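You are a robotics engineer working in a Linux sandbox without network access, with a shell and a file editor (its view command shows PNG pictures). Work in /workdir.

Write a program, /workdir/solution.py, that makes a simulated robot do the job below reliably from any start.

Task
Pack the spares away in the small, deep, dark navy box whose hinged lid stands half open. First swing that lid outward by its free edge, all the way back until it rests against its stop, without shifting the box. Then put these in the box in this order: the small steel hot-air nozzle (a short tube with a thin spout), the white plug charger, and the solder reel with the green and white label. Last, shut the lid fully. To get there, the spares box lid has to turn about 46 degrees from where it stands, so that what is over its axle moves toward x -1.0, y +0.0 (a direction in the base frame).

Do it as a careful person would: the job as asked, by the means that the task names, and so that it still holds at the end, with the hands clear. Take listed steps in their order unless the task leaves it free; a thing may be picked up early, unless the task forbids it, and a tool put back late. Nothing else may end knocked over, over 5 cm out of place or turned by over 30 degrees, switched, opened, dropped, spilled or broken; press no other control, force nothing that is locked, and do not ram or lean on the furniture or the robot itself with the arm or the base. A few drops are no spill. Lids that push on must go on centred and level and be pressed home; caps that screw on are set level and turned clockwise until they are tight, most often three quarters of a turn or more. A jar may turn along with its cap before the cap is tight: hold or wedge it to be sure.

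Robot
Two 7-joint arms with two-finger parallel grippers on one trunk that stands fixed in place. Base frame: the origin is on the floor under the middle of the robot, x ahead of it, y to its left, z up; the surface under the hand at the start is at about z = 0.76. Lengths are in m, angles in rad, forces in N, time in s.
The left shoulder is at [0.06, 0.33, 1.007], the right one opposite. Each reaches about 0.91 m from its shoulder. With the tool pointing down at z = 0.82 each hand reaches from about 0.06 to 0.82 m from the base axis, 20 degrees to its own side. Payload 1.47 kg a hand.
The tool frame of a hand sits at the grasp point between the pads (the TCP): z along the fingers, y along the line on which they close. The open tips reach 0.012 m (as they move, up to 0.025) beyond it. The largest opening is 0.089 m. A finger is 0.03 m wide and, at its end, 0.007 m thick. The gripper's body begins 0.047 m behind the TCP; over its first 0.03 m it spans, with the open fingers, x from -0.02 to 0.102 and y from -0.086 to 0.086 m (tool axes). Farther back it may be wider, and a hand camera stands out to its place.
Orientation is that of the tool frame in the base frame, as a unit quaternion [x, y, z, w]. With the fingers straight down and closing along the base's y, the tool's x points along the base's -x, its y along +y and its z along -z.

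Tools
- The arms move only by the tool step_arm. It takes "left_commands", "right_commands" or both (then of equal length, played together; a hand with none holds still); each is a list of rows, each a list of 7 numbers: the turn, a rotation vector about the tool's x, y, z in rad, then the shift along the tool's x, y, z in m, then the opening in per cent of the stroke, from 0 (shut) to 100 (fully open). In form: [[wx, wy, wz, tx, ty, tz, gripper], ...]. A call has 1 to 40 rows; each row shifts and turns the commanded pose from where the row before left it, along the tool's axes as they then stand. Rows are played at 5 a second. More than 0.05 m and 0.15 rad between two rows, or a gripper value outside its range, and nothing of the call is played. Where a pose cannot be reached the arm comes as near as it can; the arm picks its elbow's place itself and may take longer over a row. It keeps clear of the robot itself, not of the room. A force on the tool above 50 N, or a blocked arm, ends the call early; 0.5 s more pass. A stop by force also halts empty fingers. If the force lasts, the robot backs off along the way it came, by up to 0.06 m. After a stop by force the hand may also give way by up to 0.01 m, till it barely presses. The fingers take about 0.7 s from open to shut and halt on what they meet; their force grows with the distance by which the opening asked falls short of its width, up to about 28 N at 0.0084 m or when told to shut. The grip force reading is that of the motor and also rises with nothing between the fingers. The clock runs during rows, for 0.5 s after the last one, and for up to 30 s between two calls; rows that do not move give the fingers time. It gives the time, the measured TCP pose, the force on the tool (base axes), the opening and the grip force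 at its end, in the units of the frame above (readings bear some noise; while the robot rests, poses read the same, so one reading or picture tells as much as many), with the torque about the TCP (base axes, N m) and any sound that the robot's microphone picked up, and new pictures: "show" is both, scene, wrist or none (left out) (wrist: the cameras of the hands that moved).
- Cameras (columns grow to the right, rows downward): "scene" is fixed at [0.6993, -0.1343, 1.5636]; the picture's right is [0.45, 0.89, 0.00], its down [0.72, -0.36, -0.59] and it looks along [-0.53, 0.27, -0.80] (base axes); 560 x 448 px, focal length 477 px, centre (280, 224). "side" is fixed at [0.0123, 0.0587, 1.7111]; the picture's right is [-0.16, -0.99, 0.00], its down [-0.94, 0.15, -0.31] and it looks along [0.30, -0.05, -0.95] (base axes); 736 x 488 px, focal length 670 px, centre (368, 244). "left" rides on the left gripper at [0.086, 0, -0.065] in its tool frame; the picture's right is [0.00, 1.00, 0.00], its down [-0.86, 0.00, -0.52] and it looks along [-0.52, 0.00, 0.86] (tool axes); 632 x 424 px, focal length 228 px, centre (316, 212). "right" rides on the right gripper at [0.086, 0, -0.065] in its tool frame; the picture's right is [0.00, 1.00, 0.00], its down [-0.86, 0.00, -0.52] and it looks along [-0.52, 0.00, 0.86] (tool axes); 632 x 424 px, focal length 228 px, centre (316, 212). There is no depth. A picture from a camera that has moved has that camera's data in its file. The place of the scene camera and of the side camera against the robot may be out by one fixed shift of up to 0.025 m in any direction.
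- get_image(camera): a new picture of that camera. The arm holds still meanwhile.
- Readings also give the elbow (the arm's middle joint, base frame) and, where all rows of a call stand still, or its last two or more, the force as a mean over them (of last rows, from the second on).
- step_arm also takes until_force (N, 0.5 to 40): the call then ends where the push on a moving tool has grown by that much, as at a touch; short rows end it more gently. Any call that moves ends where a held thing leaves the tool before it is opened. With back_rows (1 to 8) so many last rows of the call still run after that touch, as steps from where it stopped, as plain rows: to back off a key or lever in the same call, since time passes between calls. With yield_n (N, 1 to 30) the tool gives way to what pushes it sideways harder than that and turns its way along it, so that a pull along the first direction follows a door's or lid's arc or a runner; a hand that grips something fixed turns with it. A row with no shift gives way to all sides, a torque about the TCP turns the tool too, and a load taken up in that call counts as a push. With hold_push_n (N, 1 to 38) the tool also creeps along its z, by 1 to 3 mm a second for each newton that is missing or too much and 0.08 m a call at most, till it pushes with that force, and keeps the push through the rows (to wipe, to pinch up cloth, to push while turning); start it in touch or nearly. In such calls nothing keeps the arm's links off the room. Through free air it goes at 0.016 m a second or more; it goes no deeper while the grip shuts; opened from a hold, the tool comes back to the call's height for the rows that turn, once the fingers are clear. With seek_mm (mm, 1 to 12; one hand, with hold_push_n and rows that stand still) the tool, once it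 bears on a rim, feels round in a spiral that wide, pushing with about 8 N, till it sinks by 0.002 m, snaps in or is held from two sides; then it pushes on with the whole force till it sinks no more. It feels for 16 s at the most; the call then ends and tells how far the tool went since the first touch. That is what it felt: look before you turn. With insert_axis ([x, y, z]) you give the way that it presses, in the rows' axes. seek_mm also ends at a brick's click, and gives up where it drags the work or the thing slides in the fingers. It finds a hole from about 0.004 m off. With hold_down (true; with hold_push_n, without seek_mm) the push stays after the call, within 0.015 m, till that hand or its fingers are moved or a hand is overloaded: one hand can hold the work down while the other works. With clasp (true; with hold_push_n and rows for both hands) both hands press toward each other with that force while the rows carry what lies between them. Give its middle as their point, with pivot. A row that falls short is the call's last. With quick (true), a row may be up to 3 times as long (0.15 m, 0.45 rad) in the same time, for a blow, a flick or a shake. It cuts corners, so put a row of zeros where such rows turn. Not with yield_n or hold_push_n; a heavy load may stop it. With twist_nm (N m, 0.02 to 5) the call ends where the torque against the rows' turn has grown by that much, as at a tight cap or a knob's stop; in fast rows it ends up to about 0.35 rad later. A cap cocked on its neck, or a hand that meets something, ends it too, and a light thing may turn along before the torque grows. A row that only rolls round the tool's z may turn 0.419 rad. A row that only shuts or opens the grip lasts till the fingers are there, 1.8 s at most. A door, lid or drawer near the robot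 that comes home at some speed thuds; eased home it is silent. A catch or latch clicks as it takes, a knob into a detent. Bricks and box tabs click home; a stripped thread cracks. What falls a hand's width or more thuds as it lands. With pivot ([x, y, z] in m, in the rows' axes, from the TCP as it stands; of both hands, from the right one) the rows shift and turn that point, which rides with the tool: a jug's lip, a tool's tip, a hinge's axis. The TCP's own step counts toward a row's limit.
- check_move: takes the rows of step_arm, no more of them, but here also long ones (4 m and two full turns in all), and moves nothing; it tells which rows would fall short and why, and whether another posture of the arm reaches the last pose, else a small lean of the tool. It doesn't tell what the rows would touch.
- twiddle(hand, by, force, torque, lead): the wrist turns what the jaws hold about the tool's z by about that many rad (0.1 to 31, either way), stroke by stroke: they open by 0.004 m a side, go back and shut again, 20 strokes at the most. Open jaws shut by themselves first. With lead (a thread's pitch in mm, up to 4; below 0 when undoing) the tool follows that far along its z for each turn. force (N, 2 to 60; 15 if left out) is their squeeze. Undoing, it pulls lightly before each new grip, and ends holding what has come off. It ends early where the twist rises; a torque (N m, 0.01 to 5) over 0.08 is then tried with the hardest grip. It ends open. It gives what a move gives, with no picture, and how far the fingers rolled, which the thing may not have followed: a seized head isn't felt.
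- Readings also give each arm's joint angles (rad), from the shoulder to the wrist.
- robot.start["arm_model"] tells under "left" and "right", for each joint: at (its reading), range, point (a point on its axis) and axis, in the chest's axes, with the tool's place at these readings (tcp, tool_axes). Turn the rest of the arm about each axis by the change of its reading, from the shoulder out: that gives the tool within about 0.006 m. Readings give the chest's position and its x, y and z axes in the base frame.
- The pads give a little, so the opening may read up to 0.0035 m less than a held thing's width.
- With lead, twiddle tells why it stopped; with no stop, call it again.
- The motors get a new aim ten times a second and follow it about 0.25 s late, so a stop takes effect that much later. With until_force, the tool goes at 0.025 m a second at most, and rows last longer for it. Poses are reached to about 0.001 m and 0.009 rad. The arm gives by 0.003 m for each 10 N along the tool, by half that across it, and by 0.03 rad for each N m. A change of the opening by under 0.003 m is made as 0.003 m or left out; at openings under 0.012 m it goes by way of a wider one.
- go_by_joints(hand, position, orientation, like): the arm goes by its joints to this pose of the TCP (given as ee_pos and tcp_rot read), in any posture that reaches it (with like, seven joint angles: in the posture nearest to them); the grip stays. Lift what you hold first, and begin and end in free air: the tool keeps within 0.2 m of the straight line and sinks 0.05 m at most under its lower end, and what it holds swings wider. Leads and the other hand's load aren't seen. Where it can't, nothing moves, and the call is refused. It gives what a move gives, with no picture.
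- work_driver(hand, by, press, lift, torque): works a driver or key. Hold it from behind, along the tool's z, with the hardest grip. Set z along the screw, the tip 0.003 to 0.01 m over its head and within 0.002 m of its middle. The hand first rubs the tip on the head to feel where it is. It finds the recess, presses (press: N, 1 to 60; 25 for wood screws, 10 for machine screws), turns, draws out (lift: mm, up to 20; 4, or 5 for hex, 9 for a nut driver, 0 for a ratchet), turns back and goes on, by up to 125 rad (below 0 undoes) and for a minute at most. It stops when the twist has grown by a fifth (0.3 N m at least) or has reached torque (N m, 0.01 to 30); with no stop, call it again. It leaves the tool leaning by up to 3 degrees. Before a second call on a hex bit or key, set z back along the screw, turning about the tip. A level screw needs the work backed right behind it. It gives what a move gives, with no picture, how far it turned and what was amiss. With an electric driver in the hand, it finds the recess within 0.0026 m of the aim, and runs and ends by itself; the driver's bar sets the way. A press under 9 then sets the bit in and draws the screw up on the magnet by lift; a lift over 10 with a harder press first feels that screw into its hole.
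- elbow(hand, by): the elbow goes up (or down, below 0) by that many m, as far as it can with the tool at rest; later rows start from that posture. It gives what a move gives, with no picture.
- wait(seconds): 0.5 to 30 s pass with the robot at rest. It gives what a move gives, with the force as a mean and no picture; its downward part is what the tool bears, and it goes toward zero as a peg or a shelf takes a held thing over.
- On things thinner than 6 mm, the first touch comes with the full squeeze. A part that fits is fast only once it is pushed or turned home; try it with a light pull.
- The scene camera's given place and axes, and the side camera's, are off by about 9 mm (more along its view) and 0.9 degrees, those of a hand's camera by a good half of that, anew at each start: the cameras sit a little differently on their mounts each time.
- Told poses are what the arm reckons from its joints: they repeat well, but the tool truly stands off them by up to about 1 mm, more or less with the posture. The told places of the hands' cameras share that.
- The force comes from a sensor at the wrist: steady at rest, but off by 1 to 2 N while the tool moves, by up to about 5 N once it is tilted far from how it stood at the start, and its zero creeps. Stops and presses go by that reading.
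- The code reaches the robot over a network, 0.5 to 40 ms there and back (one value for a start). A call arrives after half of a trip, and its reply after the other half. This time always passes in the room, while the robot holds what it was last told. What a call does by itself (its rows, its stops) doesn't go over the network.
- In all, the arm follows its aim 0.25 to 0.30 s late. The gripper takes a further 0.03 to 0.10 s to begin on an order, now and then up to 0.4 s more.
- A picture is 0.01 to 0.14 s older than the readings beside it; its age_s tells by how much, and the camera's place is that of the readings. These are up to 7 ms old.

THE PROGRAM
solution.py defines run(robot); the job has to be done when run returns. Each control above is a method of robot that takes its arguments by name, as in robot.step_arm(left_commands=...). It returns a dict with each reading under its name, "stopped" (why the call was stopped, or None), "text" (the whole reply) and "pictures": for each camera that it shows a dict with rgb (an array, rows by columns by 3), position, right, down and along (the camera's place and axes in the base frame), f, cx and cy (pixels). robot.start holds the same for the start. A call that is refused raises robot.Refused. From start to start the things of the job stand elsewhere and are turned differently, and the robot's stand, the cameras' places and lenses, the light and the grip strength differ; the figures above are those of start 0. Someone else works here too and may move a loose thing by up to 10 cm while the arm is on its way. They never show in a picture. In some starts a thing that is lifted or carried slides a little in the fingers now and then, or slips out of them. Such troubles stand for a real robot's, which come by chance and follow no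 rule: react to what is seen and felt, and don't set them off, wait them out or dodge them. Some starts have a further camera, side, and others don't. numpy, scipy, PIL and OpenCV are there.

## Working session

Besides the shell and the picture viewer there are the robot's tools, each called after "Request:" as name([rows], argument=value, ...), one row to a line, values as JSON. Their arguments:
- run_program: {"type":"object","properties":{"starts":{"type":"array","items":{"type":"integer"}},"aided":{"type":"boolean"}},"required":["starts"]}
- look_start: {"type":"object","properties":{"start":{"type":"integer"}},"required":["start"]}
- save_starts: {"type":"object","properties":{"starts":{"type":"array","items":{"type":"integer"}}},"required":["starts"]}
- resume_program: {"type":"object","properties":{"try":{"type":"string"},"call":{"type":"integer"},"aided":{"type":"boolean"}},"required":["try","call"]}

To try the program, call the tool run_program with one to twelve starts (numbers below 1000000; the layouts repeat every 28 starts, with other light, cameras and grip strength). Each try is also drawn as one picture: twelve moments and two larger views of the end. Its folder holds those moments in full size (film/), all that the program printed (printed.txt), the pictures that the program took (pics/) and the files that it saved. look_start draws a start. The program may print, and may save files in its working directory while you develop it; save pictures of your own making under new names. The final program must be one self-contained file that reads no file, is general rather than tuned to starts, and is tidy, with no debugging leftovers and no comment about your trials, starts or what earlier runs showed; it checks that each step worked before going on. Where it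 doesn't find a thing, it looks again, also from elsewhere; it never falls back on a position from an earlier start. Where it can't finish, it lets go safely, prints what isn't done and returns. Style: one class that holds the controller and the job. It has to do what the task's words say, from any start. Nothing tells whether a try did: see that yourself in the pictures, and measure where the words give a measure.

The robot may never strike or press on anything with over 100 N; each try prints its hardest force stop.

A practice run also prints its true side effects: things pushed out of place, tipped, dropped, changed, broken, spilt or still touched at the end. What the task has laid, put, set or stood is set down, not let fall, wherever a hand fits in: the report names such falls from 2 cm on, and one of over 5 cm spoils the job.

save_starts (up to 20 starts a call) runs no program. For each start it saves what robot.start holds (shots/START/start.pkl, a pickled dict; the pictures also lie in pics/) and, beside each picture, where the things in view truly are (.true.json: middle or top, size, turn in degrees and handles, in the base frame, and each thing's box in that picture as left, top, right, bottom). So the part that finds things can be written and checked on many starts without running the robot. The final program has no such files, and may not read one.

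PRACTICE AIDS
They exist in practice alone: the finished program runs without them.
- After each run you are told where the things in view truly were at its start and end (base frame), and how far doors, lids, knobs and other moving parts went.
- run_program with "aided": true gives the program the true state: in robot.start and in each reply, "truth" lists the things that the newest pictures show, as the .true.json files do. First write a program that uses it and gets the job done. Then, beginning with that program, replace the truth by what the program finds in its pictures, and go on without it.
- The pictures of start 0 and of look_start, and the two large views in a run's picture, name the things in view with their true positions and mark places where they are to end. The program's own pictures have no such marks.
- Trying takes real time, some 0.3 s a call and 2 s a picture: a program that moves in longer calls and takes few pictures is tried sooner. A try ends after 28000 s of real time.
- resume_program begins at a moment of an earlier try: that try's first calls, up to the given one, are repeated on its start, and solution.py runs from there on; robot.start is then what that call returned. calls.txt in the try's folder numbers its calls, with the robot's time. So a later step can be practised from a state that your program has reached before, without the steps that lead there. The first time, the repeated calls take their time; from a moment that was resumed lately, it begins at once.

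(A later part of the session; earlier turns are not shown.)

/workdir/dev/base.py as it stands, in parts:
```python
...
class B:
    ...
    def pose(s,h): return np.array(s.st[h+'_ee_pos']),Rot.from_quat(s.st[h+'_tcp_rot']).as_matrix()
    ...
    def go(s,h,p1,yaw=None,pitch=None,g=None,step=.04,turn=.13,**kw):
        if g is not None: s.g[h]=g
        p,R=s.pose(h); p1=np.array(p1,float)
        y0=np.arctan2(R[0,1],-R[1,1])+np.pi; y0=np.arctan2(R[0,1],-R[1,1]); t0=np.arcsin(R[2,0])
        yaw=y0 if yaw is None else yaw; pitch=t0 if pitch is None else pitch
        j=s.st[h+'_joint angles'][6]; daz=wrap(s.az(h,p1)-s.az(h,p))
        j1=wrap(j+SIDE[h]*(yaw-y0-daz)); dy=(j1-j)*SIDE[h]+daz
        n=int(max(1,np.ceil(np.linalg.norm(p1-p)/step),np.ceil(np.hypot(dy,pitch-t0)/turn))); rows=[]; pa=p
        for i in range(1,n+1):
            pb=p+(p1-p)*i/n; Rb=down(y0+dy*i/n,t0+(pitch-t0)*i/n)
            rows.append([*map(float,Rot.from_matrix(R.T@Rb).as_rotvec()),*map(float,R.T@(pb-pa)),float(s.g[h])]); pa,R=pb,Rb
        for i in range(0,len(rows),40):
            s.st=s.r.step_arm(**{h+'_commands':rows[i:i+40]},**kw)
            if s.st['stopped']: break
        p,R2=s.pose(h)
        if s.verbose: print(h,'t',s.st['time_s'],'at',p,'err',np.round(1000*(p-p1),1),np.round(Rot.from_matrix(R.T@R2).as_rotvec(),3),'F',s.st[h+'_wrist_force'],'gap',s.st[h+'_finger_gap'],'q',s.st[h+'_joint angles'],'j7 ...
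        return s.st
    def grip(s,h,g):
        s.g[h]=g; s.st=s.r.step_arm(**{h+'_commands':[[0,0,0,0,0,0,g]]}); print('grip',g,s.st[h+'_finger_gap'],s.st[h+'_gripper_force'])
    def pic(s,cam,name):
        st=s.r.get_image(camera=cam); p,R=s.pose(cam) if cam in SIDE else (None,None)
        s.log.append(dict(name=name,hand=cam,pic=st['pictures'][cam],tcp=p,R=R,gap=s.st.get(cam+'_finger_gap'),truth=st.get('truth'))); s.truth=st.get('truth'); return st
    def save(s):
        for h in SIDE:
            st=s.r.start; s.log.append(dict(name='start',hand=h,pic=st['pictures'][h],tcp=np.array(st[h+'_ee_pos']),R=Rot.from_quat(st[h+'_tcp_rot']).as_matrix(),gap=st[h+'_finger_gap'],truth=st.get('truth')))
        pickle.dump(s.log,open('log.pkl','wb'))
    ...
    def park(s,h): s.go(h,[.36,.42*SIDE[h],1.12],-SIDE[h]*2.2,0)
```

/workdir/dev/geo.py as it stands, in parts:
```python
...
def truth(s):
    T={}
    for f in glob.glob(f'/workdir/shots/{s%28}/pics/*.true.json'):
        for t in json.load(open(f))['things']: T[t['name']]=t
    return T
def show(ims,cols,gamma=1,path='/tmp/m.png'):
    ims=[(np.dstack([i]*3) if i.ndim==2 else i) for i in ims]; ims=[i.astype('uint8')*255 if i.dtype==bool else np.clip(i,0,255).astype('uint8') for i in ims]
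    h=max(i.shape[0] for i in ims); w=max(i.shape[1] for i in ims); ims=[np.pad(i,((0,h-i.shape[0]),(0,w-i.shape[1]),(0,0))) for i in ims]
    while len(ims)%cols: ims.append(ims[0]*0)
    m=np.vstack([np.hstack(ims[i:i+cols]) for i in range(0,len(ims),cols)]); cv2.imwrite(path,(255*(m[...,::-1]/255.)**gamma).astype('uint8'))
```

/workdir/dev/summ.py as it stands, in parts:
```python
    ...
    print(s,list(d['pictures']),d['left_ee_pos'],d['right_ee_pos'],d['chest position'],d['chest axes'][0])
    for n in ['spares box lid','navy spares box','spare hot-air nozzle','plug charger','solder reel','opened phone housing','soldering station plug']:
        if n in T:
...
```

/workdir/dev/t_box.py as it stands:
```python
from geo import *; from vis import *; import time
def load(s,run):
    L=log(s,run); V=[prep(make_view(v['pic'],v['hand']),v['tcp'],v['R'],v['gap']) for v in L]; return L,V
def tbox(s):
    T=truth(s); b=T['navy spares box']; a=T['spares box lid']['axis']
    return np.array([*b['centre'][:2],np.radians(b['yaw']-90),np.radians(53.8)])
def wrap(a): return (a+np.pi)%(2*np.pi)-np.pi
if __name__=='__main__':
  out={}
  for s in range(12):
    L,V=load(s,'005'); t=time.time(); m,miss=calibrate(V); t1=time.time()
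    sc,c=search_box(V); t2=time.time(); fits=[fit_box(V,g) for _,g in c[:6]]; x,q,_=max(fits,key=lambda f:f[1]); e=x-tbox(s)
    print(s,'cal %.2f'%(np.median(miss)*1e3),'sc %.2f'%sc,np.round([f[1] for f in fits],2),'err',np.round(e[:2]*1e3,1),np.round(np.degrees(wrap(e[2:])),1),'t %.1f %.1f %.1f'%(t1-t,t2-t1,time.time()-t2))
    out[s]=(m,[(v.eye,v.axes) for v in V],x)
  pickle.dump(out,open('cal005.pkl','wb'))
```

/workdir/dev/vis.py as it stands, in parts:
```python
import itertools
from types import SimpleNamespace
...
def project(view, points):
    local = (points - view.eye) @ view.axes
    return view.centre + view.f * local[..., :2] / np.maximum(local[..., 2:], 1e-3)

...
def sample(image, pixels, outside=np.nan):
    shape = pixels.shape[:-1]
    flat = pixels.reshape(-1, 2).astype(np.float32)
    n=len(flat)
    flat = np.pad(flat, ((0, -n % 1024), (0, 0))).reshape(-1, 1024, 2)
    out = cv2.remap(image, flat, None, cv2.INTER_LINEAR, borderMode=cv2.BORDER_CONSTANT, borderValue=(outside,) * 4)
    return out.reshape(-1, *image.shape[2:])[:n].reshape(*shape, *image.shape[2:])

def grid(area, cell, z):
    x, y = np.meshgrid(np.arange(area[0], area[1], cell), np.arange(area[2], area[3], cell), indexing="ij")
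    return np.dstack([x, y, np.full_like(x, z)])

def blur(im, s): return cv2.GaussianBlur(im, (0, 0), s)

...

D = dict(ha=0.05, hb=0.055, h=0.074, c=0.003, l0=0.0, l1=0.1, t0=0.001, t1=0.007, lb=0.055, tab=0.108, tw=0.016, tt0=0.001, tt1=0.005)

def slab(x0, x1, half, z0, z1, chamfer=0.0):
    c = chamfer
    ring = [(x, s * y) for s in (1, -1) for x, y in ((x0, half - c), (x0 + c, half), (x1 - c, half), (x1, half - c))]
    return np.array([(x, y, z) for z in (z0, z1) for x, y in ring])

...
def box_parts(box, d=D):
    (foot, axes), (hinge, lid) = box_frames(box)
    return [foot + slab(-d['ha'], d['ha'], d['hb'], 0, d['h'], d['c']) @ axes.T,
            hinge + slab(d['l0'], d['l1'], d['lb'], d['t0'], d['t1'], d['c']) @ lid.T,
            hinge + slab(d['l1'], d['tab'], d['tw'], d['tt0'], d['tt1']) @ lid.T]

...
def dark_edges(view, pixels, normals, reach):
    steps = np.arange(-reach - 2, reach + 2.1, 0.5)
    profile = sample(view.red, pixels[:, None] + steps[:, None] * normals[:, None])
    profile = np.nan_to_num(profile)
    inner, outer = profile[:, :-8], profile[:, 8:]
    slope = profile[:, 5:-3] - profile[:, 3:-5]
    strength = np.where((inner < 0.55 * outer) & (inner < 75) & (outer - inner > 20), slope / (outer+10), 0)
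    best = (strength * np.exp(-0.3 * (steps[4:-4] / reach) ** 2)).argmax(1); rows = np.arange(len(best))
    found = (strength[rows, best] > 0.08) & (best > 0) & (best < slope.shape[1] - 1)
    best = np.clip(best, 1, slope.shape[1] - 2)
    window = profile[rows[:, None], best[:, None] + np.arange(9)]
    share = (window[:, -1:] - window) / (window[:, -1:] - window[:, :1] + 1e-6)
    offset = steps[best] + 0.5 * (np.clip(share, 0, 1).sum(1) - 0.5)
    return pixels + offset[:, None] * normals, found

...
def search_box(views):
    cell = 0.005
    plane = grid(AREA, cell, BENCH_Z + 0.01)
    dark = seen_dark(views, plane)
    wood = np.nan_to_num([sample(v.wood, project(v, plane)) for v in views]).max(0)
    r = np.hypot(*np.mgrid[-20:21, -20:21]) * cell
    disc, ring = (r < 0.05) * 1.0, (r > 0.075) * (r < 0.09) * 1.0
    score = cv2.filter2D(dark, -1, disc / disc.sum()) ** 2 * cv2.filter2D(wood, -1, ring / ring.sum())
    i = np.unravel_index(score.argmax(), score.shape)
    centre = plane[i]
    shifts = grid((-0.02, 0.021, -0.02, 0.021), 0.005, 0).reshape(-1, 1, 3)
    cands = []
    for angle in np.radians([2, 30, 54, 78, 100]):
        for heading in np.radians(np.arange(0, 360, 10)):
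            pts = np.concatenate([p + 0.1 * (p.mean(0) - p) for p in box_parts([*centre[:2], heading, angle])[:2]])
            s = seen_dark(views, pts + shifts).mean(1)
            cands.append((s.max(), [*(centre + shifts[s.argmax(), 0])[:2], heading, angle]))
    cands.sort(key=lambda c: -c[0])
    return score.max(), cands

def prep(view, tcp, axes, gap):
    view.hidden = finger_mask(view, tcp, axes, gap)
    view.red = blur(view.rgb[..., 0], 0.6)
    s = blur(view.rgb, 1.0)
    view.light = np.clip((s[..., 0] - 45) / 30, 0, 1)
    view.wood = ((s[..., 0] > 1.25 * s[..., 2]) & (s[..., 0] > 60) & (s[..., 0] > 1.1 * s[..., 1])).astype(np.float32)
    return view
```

View /tmp/m.png

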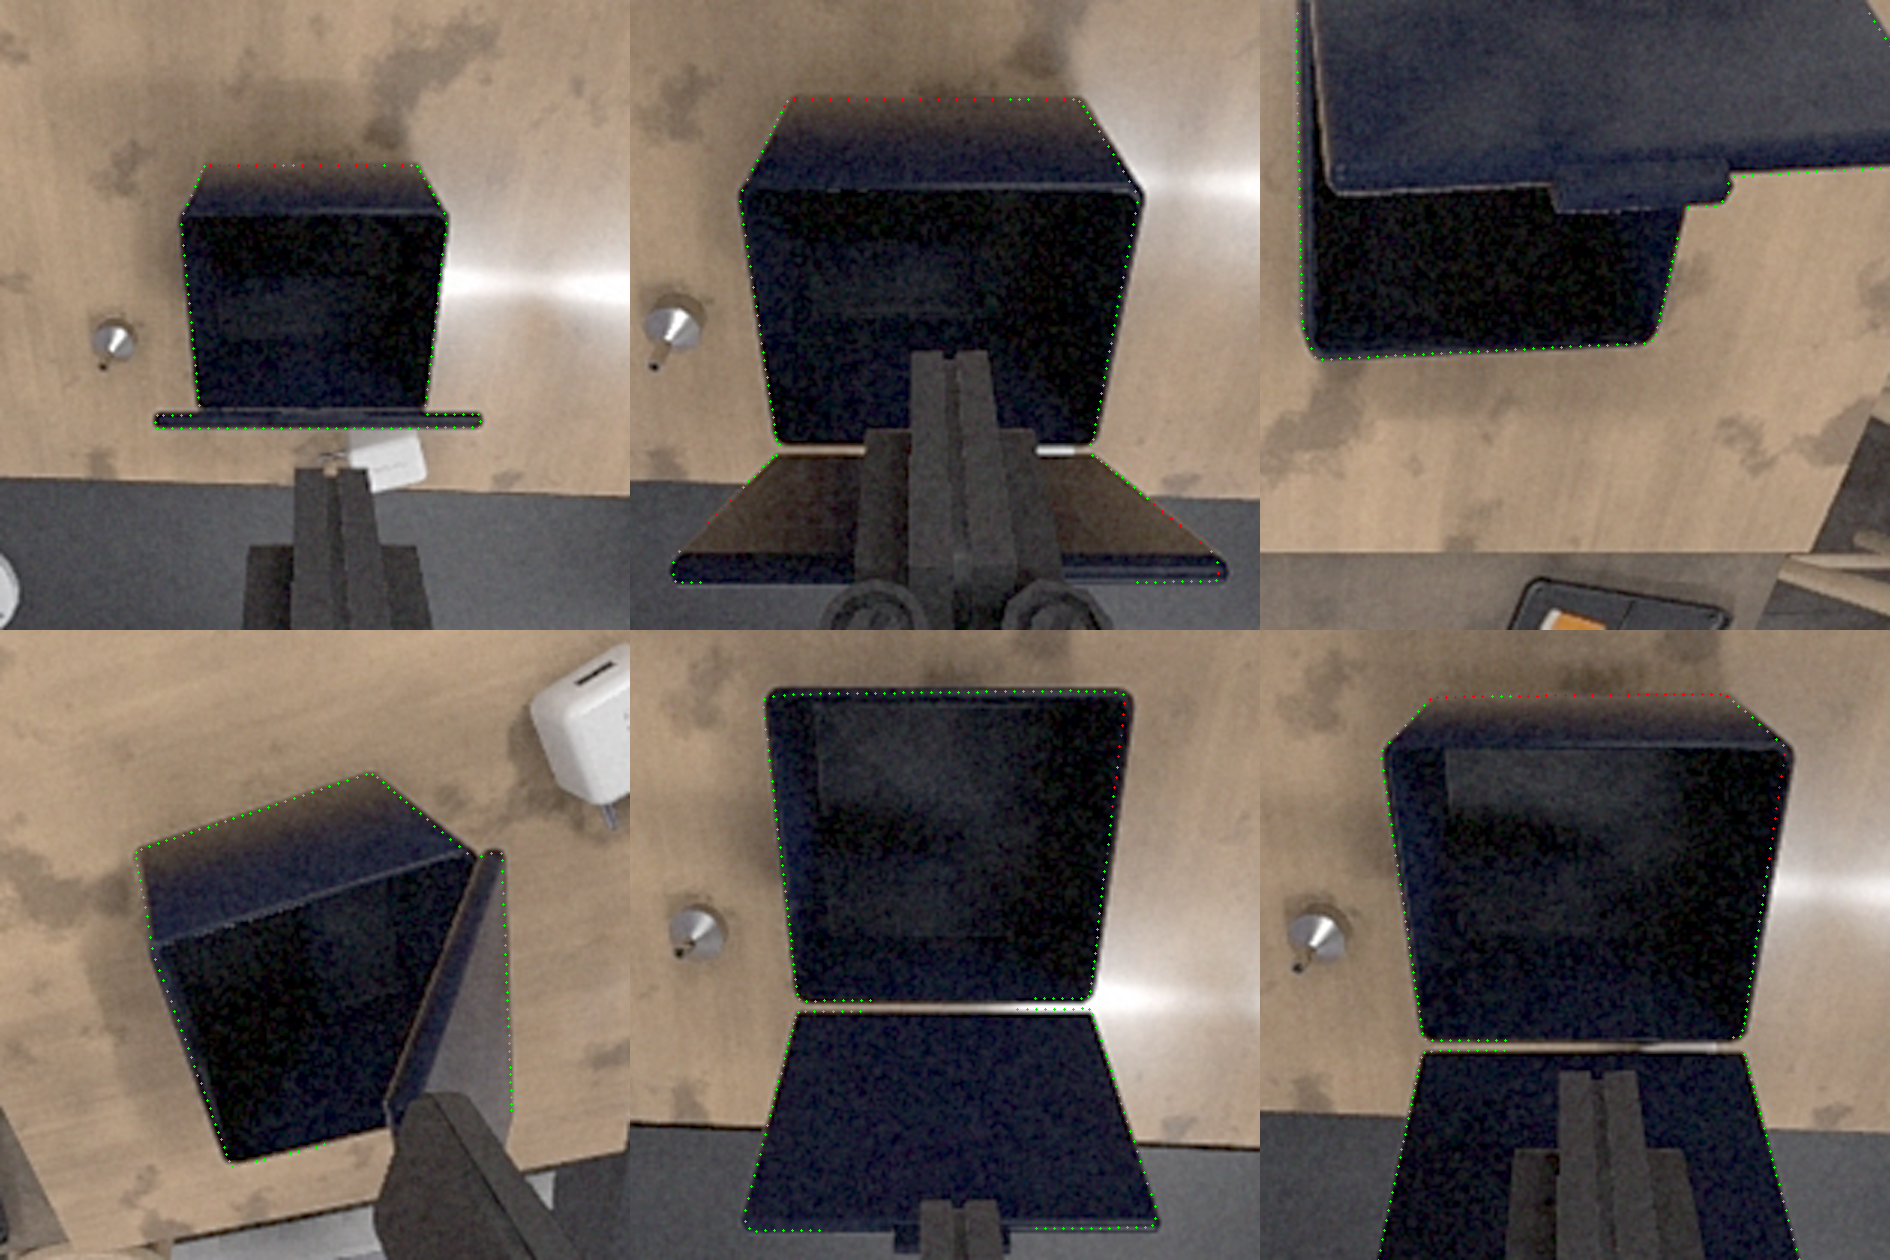

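```bash
cd /workdir/dev; python3 - <<'E'
s=open('vis.py').read()
s=s.replace("D = dict(ha=0.05,","D = dict(fa=0.047,fb=0.052,fz=0.0,fc=0.003,ha=0.05,")
s=s.replace("[foot + slab(-d['ha'], d['ha'], d['hb'], 0, d['h'], d['c']) @ axes.T,","[foot + np.r_[slab(-d['fa'], d['fa'], d['fb'], d['fz'], 0, d['fc'])[:8],slab(-d['ha'], d['ha'], d['hb'], 0, d['h'], d['c'])[8:]] @ axes.T,")
open('vis.py','w').write(s)
E
python3 t_dims.py
```

```text
6 found 0.91 in 0.78 med 0.35 {'fa': 45.0, 'fb': 50.8, 'fz': -4.4, 'fc': -3.1, 'ha': 49.2, 'hb': 54.6, 'h': 72.4, 'c': 2.7, 'l0': 1.1, 'l1': 99.2, 't0': 1.6, 't1': 5.6, 'lb': 54.1, 'tab': 106.4, 'tw': 14.4, 'tt0': 1.4, 'tt1': 4.3}
4 found 0.89 in 0.80 med 0.31 {'fa': 47.3, 'fb': 52.8, 'fz': -2.6, 'fc': 1.1, 'ha': 49.1, 'hb': 54.5, 'h': 72.6, 'c': 2.5, 'l0': 1.3, 'l1': 99.1, 't0': 1.6, 't1': 5.7, 'lb': 54.1, 'tab': 106.4, 'tw': 14.4, 'tt0': 1.3, 'tt1': 4.6}
3 found 0.88 in 0.80 med 0.30 {'fa': 46.2, 'fb': 51.7, 'fz': -2.7, 'fc': -1.4, 'ha': 49.1, 'hb': 54.4, 'h': 72.7, 'c': 2.6, 'l0': 1.4, 'l1': 99.1, 't0': 1.5, 't1': 5.7, 'lb': 54.1, 'tab': 106.4, 'tw': 14.4, 'tt0': 1.3, 'tt1': 4.5}
3 found 0.88 in 0.81 med 0.29 {'fa': 47.5, 'fb': 53.0, 'fz': -2.6, 'fc': 1.3, 'ha': 49.1, 'hb': 54.5, 'h': 72.6, 'c': 2.6, 'l0': 1.3, 'l1': 99.1, 't0': 1.5, 't1': 5.8, 'lb': 54.1, 'tab': 106.4, 'tw': 14.4, 'tt0': 1.3, 'tt1': 4.6}
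[[-0.8 -0.6 -0.1 -1.1 -0.1 -0.5 -0.   0.1  0.2  0.2  0.3 -0.4  1.5]
 [ 0.1  0.5 -0.8  0.3 -0.4  0.7  0.6 -0.4 -0.2  0.8  0.9  0.4 -0.5]]
```

```bash
cd /workdir/dev; python3 - <<'E'
s=open('vis.py').read()
s=s.replace("d['fz'], 0, d['fc'])","0, 0, d['c'])").replace("fz=0.0,fc=0.003,","")
s=s.replace("    window = profile[rows[:, None], best[:, None] + np.arange(9)]\n","    window = np.nan_to_num(sample(view.linear, pixels[:, None] + (steps[best][:, None] + 0.5 * np.arange(9))[..., None] * normals[:, None]))\n")
s=s.replace("    s = blur(view.rgb, 1.0)\n","    s = blur(view.rgb, 1.0)\n    view.linear = 255 * (view.rgb[..., 0] / 255) ** float(os.environ.get('G', 2.2))\n").replace("import itertools","import itertools, os")
open('vis.py','w').write(s)
E
for g in 1.0 1.6 2.2; do G=$g python3 t_dims.py | sed -n 4p; done
```

```text
3 found 0.89 in 0.78 med 0.30 {'fa': 47.3, 'fb': 52.7, 'ha': 48.9, 'hb': 54.3, 'h': 72.8, 'c': 1.7, 'l0': 1.5, 'l1': 99.0, 't0': 1.6, 't1': 5.8, 'lb': 54.0, 'tab': 106.4, 'tw': 14.4, 'tt0': 1.4, 'tt1': 4.5}
3 found 0.89 in 0.79 med 0.27 {'fa': 47.5, 'fb': 52.9, 'ha': 49.1, 'hb': 54.6, 'h': 73.0, 'c': 1.8, 'l0': 1.2, 'l1': 99.1, 't0': 1.5, 't1': 6.0, 'lb': 54.1, 'tab': 106.5, 'tw': 14.5, 'tt0': 1.4, 'tt1': 4.7}
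3 found 0.89 in 0.79 med 0.25 {'fa': 47.7, 'fb': 53.1, 'ha': 49.2, 'hb': 54.7, 'h': 73.0, 'c': 1.9, 'l0': 1.2, 'l1': 99.2, 't0': 1.4, 't1': 6.1, 'lb': 54.2, 'tab': 106.6, 'tw': 14.6, 'tt0': 1.3, 'tt1': 4.8}
```

```bash
cd /workdir/dev; python3 - <<'E'
import re
s=open('vis.py').read()
s=re.sub(r"D = dict\(.*\)","D = dict(fa=0.0477,fb=0.0531,ha=0.0493, hb=0.0547, h=0.073, c=0.002, l0=0.0012, l1=0.0992, t0=0.0014, t1=0.0061, lb=0.0542, tab=0.1066, tw=0.0146, tt0=0.0013, tt1=0.0048)",s)
s=s.replace("float(os.environ.get('G', 2.2))","2.2")
s=s.replace("""    cands = []
    for angle in np.radians([2, 30, 54, 78, 100]):
        for heading""","""    guesses = []
    for angle in np.radians([3, 30, 54, 78, 100]):
        cands = []
        for heading""")
s=s.replace("""    cands.sort(key=lambda c: -c[0])
    return score.max(), cands""","""        scores = np.array([c[0] for c in cands])
        peaks = np.flatnonzero(scores == ndimage.maximum_filter1d(scores, 9, mode="wrap"))
        guesses += sorted((cands[k] for k in peaks), key=lambda c: -c[0])[:3]
    return score.max(), guesses""")
open('vis.py','w').write(s)
E
sed -i 's/for _,g in c\[:6\]/for _,g in c/; s/np.round(\[f\[1\] for f in fits\],2)/np.round(sorted([f[1] for f in fits])[::-1][:5],2)/' t_box.py; python3 t_box.py
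cat > t_look.py <<'E'
from t_box import *
cal=pickle.load(open('cal005.pkl','rb')); ims=[]
for s in range(12):
    L,V=load(s,'005')
    for v,(e,a) in zip(V,cal[s][1]): v.eye,v.axes=e,a
    c=np.array(truth(s)['spare hot-air nozzle']['centre'])
    for v in V[:6]:
        g=grid((c[0]-.04,c[0]+.04,c[1]-.04,c[1]+.04),.0005,.772)[:160,:160]; ims.append(sample(v.rgb,project(v,g),0))
show(ims,12)
E
python3 t_look.py
```

```text
0 cal 0.46 sc 0.99 [0.83 0.6  0.55 0.53 0.42] err [-0.4  0.4] [-0.7  0. ] t 1.8 0.2 1.3
1 cal 0.32 sc 0.98 [0.72 0.71 0.71 0.48 0.45] err [-0.5  0.5] [-0.3 -0.1] t 1.4 0.2 1.4
2 cal 0.35 sc 0.98 [0.8  0.8  0.58 0.53 0.45] err [-0.2 -1. ] [0.2 0.1] t 1.7 0.2 1.5
3 cal 0.65 sc 0.99 [0.84 0.84 0.52 0.52 0.5 ] err [-1.1  0.2] [-0.3 -0.2] t 1.6 0.2 1.6
4 cal 0.28 sc 0.88 [0.84 0.84 0.83 0.64 0.59] err [-0.2 -0.5] [ 0.1 -0.1] t 1.5 0.2 1.5
5 cal 0.25 sc 0.99 [0.77 0.76 0.54 0.48 0.48] err [-0.5  0.7] [-0.4 -0.1] t 1.5 0.2 1.5
6 cal 0.24 sc 0.99 [0.88 0.88 0.75 0.73 0.53] err [0.  0.7] [ 0.2 -0.2] t 1.5 0.2 1.4
7 cal 0.35 sc 0.98 [0.85 0.84 0.84 0.55 0.5 ] err [ 0.1 -0.4] [0.5 0. ] t 1.7 0.2 1.4
8 cal 0.48 sc 0.99 [0.85 0.85 0.8  0.53 0.48] err [ 0.1 -0.3] [-0.3 -0. ] t 1.6 0.2 1.5
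9 cal 0.37 sc 1.00 [0.75 0.74 0.52 0.51 0.45] err [0.2 0.9] [ 0.3 -0.1] t 1.6 0.2 1.4
10 cal 0.25 sc 0.99 [0.74 0.74 0.56 0.52 0.39] err [0.5 1. ] [-0.3  0.1] t 1.6 0.2 1.5
11 cal 0.32 sc 0.79 [0.78 0.57 0.52 0.44 0.43] err [-0.3  0.4] [-0.   0.1] t 1.6 0.2 1.3
```

View /tmp/m.png

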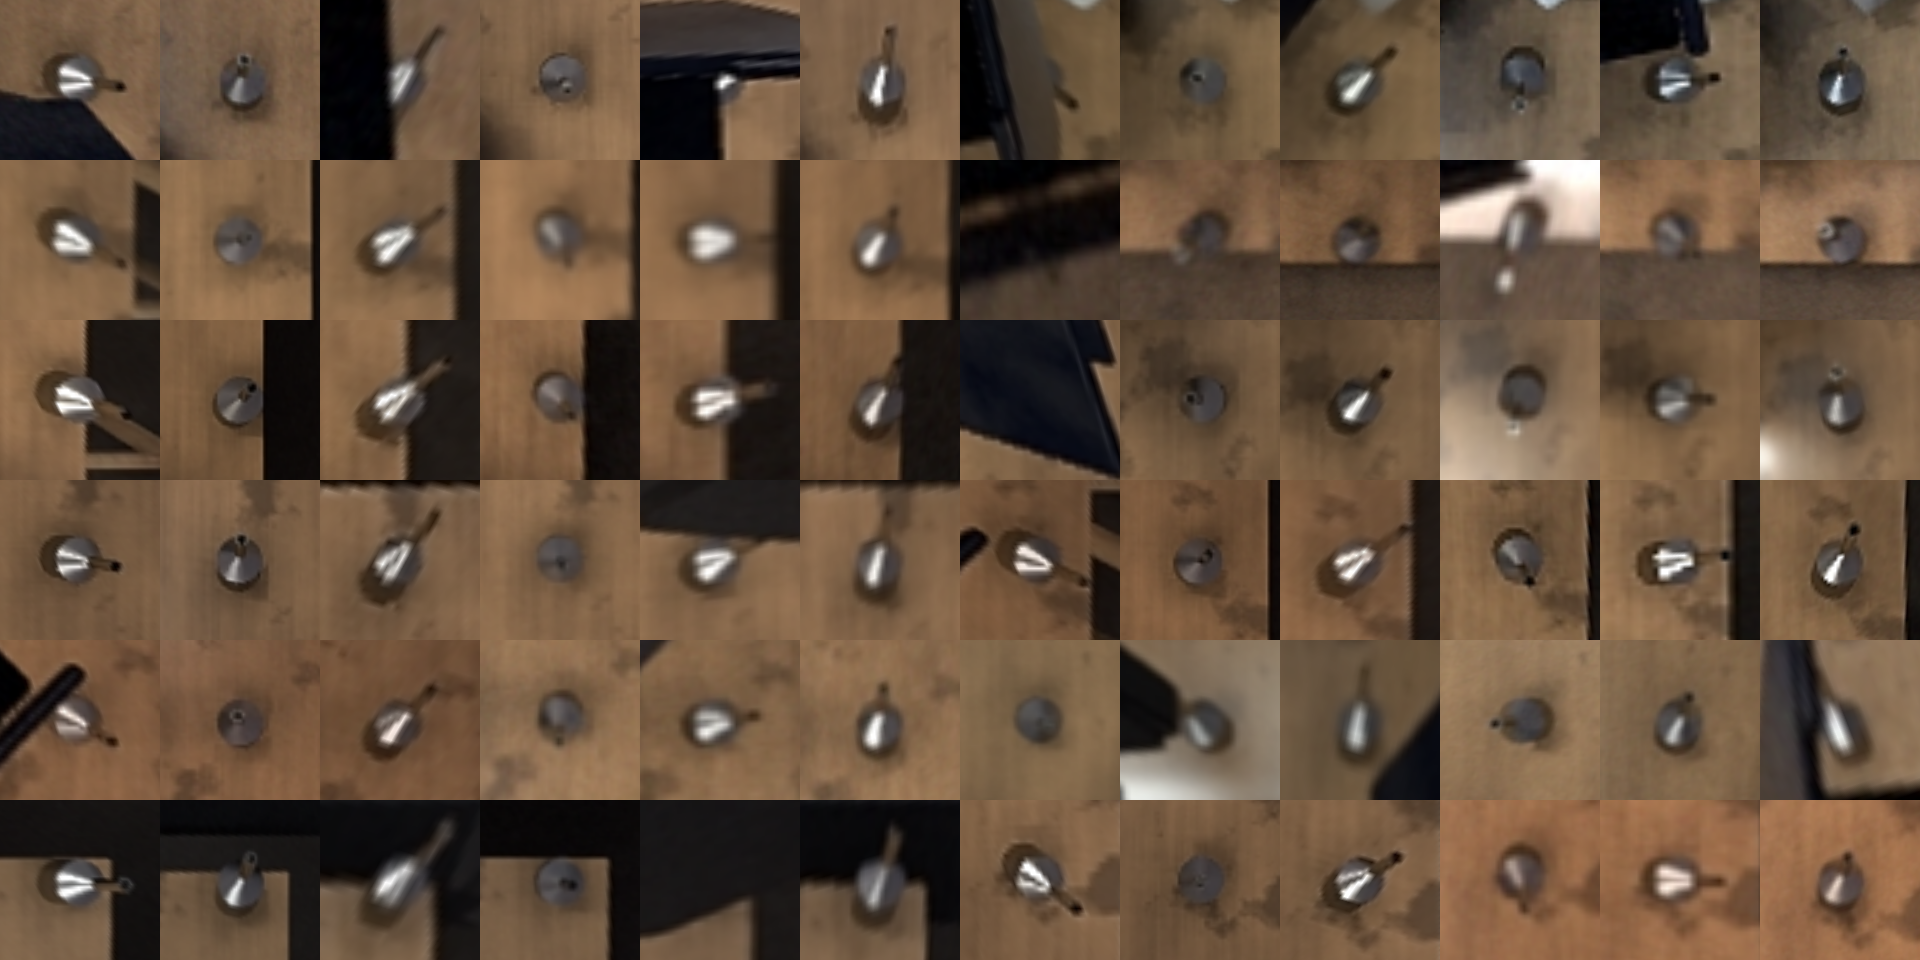

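```bash
cd /workdir
cat > solution.py <<'E'
import sys,os; sys.path.insert(0,'/workdir/dev')
from base import *
def run(robot):
    b=B(robot); pi=np.pi; b.verbose=False; h='left'
    S={t['name']:t for t in robot.start['truth']}
    def T(n):
        t=[t for t in b.truth if t['name']==n]; return {k:v for k,v in t[0].items() if k in('centre','now','tilt','yaw','foot_top_z')} if t else None
    def rep(m): print(m,b.pose(h)[0],b.st[h+'_wrist_force'],b.st[h+'_finger_gap'],b.st['stopped'])
    def tip(gap): return .055*np.cos(np.arcsin((gap/2-.009)/.055))-.030
    lid=S['spares box lid']; box=S['navy spares box']; hd=np.radians(box['yaw']-90)
    A=np.array([np.cos(hd),np.sin(hd),0]); Z=np.array([0,0,1.]); Bv=np.cross(Z,A); H=np.array(lid['pivot']); C=np.array([*box['centre'][:2],.76])
    b.park('right')
    def tcp(th,r,off):
        th=np.radians(th); return H+A*(r*np.cos(th))+Z*(r*np.sin(th))+off
    off=A*.015+Z*.013
    b.go(h,H+A*.09+Z*.18,hd,0,g=0); b.go(h,tcp(54,.108,off)+A*.01); b.pic(h,'prepush')
    for th in (60,70,80,90,97,100): b.go(h,tcp(th,.108,off),step=.005)
    b.pic(h,'pushed'); print(T('spares box lid'),T('navy spares box'))
    p=b.pose(h)[0]+A*.015; b.go(h,p); b.go(h,[*p[:2],1.02])
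    b.go(h,[.42,.08,1.0],-pi/2); b.go(h,[.42,.08,.80]); b.go(h,[.42,.08,.77],step=.002,until_force=2); rep('table'); b.go(h,[.42,.08,1.0])
    for n,hy,sy,z,og,(a,bb,dy),zp in (('spare hot-air nozzle',-pi/2+.5,0,.76+.022+.0245,25,(.012,.034,pi/2),.80),('plug charger',np.radians(157),pi/2+2.4,.76+.010+.0245,65,(.005,0,.5),.785),('solder reel',1.2,pi/2,.76+.005+.0235,75,(.005,0,0),.80)):
        c=np.array(S[n]['centre']); b.g[h]=100
        b.go(h,[*c[:2],1.0],sy,0); b.go(h,[*c[:2],.9],sy,-.6); b.go(h,[*c[:2],.82]); b.pic(h,'side'); b.go(h,[*c[:2],.95],sy,0)
        b.go(h,[*c[:2],1.0],hy,0,g=og); b.pic(h,'hover'); b.go(h,[*c[:2],.85]); b.pic(h,'low'); b.go(h,[*c[:2],z],step=.01); b.pic(h,'at'); b.grip(h,0); gap=b.st[h+'_finger_gap']
        b.go(h,[*c[:2],1.0],step=.02); b.pic(h,'held'); rep('held'); print(T(n))
        p=C+A*a+Bv*bb; b.go(h,[*p[:2],1.0],hd+dy); b.pic(h,'over'); b.go(h,[*p[:2],.87]); b.pic(h,'above'); b.go(h,[*p[:2],zp],step=.003,until_force=2.5); rep('set')
        b.pic(h,'set'); print(T(n),T('navy spares box')); b.go(h,b.pose(h)[0]+Z*.001)
        b.grip(h,(gap+.006)/.00089); b.go(h,[*p[:2],.87],step=.01); b.go(h,[*p[:2],1.0]); b.pic(h,'left'); print(T(n),T('navy spares box'),T('spares box lid'))
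    b.go(h,H-A*.05+Z*.18,hd,0,g=0)
    def ct(th,r=.092,t=.007):
        th=np.radians(th); return H+A*(r*np.cos(th)-t*np.sin(th))+Z*(r*np.sin(th)+t*np.cos(th))-A*.015+Z*.0245
    b.go(h,ct(100)-A*.012); b.pic(h,'behind')
    for th in (100,90,75,60,45,30,20,10,5):
        b.go(h,ct(th),step=.006)
        if th in (60,30,10,5): b.pic(h,'closing'); print(th,T('spares box lid')['now'],T('navy spares box'))
    b.go(h,ct(-5),step=.002,until_force=5); rep('shut'); print([l for l in b.st['text'].split('\n') if 'sound' in l or 'heard' in l])
    b.go(h,[*b.pose(h)[0][:2],1.0]); b.pic(h,'shut'); b.save()
E
```

```text
(no output)
```

Request:
run_program(starts=[6], aided=true)

```text
start 6: the program ran to its end; ended at 152 s after 111 calls; force stops 2, the hardest at 65 N; side effects: spares box was pushed out of place; picture: runs/006_start6/film.png
truly, at the start (base frame, m): spares box lid middle [0.384, -0.086, 0.877], turned to 53.8 degrees (shut 0.0, open 100.0); spare hot-air nozzle middle [0.28, 0.175, 0.777], turned 45.0 degrees; navy spares box middle [0.406, -0.083, 0.797], turned 98.0 degrees; plug charger middle [0.502, 0.167, 0.772], turned 157.0 degrees; solder reel middle [0.293, -0.015, 0.772], turned 142.0 degrees; soldering station plug middle [0.59, -0.242, 0.91], turned 0.0 degrees; soldering station cord middle [0.571, -0.279, 0.795]; orange keypad flex middle [0.586, 0.159, 0.753], turned 162.0 degrees; opened phone housing middle [0.59, 0.18, 0.753], turned 170.0 degrees; soldering station middle [0.566, -0.405, 0.802], turned 90.0 degrees
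truly, at the end (base frame, m): spares box lid middle [0.491, -0.082, 0.84], turned to 2.6 degrees (shut 0.0, open 100.0); spare hot-air nozzle middle [0.449, -0.05, 0.781], turned -146.0 degrees; navy spares box middle [0.49, -0.082, 0.797], turned 100.0 degrees; plug charger middle [0.477, -0.086, 0.776], turned 32.0 degrees; solder reel middle [0.293, -0.015, 0.772], turned 142.0 degrees; soldering station plug middle [0.59, -0.242, 0.91], turned 0.0 degrees; soldering station cord middle [0.571, -0.279, 0.795]; orange keypad flex middle [0.586, 0.159, 0.753], turned 162.0 degrees; soldering station middle [0.566, -0.405, 0.802], turned 90.0 degrees; opened phone housing middle [0.59, 0.18, 0.753], turned 170.0 degrees; brass wool tip cleaner middle [0.55, -0.505, 0.778], turned 90.0 degrees; steel pick middle [0.707, -0.259, 0.764], turned -150.0 degrees; black hard rubber block middle [0.69, -0.325, 0.764], turned 102.0 degrees; tool case lid middle [0.806, -0.103, 0.778], turned to -0.0 degrees (shut 0.0, open 105.0); blue tool case middle [0.805, -0.103, 0.761], turned 79.0 degrees; amber ribbon connector middle [0.771, -0.255, 0.762], turned 90.0 degrees
truly, parts that move: spares box lid turns from 0 (shut) to 100 (open) degrees: 53.8 at the start, 2.6 to 100 on the way, 2.6 at the end; tool case lid turns from 0 (shut) to 105 (open) degrees: -0 at the start, -0 to -0 on the way, -0 at the end; side cutters arm turns from 0 (shut) to 26 (open) degrees: -0 at the start, -0 to -0 on the way, -0 at the end; iron power switch turns from -12 (shut) to 12 (open) degrees: -12 at the start, -12 to -12 on the way, -12 at the end
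: [0.414, -0.048, 0.781], 'yaw': -156.0, 'tilt': 0, 'foot_top_z': [0.764, 0.798]} {'centre': [0.405, -0.083, 0.797], 'yaw': 98.0, 'tilt': 0, 'foot_top_z': [0.76, 0.834]}
grip 13.370786516853935 0.0121 0.1
{'centre': [0.414, -0.048, 0.781], 'yaw': -156.0, 'tilt': 0, 'foot_top_z': [0.764, 0.798]} {'centre': [0.405, -0.083, 0.797], 'yaw': 98.0, 'tilt': 0, 'foot_top_z': [0.76, 0.834]} {'centre': [0.344, -0.092, 0.884], 'now': 100.0}
grip 0 0.0359 22.0
held [0.501  0.1665 0.9995] [-0.2, 0.1, -0.6] 0.0359 None
{'centre': [0.501, 0.167, 0.977], 'yaw': 157.0, 'tilt': 0, 'foot_top_z': [0.965, 0.989]}
set [ 0.4103 -0.0824  0.8017] [-0.1, -0.3, -0.2] 0.0359 stopped in row 26 (left hand): the force on the tool changed by as much as was asked; the commanded pose now lies on the row's line, as far along as the tool got
{'centre': [0.411, -0.082, 0.778], 'yaw': 37.0, 'tilt': 3, 'foot_top_z': [0.764, 0.791]} {'centre': [0.405, -0.083, 0.797], 'yaw': 98.0, 'tilt': 0, 'foot_top_z': [0.76, 0.834]}
grip 47.07865168539326 0.0421 0.1
{'centre': [0.41, -0.079, 0.776], 'yaw': 39.0, 'tilt': 0, 'foot_top_z': [0.764, 0.788]} {'centre': [0.405, -0.083, 0.797], 'yaw': 98.0, 'tilt': 0, 'foot_top_z': [0.76, 0.834]} {'centre': [0.344, -0.092, 0.884], 'now': 100.0}
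grip 0 0.0 18.0
held [ 0.2934 -0.0154  1.0006] [-0.4, 0.0, 0.0] 0.0 None
{'centre': [0.293, -0.015, 0.772], 'yaw': 142.0, 'tilt': 0, 'foot_top_z': [0.76, 0.784]}
set [ 0.4122 -0.0824  0.8002] [-0.2, 0.2, 0.0] 0.0 None
{'centre': [0.293, -0.015, 0.772], 'yaw': 142.0, 'tilt': 0, 'foot_top_z': [0.76, 0.784]} {'centre': [0.49, -0.082, 0.797], 'yaw': 100.0, 'tilt': 0, 'foot_top_z': [0.76, 0.834]}
grip 6.741573033707866 0.0059 0.1
{'centre': [0.293, -0.015, 0.772], 'yaw': 142.0, 'tilt': 0, 'foot_top_z': [0.76, 0.784]} {'centre': [0.49, -0.082, 0.797], 'yaw': 100.0, 'tilt': 0, 'foot_top_z': [0.76, 0.834]} {'centre': [0.49, -0.082, 0.841], 'now': 3.2}
60 3.2 {'centre': [0.49, -0.082, 0.797], 'yaw': 100.0, 'tilt': 0, 'foot_top_z': [0.76, 0.834]}
30 3.2 {'centre': [0.49, -0.082, 0.797], 'yaw': 100.0, 'tilt': 0, 'foot_top_z': [0.76, 0.834]}
10 3.2 {'centre': [0.49, -0.082, 0.797], 'yaw': 100.0, 'tilt': 0, 'foot_top_z': [0.76, 0.834]}
5 3.2 {'centre': [0.49, -0.082, 0.797], 'yaw': 100.0, 'tilt': 0, 'foot_top_z': [0.76, 0.834]}
shut [ 0.4335 -0.0796  0.8656] [-0.1, 0.2, 1.1] 0.0 stopped in row 7 (left hand): the force on the tool changed by as much as was asked; the commanded pose now lies on the row's line, as far along as the tool got
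[]
```

```bash
cd /workdir; ls; ls dev runs; wc -l dev/*.py
```

```text
dev
pics
runs
shots
solution.py
start0
dev:
__pycache__
base.py
cal005.pkl
geo.py
kin.py
mont.py
summ.py
t_box.py
t_cal.py
t_cal2.py
t_cal3.py
t_dims.py
t_look.py
vis.py

runs:
003_start0
004_start0
005_start0
005_start1
005_start10
005_start11
005_start2
005_start3
005_start4
005_start5
005_start6
005_start7
005_start8
005_start9
006_start6
   44 dev/base.py
   27 dev/geo.py
   19 dev/kin.py
   10 dev/mont.py
   16 dev/summ.py
   15 dev/t_box.py
    5 dev/t_cal.py
   20 dev/t_cal2.py
   14 dev/t_cal3.py
   38 dev/t_dims.py
    9 dev/t_look.py
  222 dev/vis.py
  439 total
```

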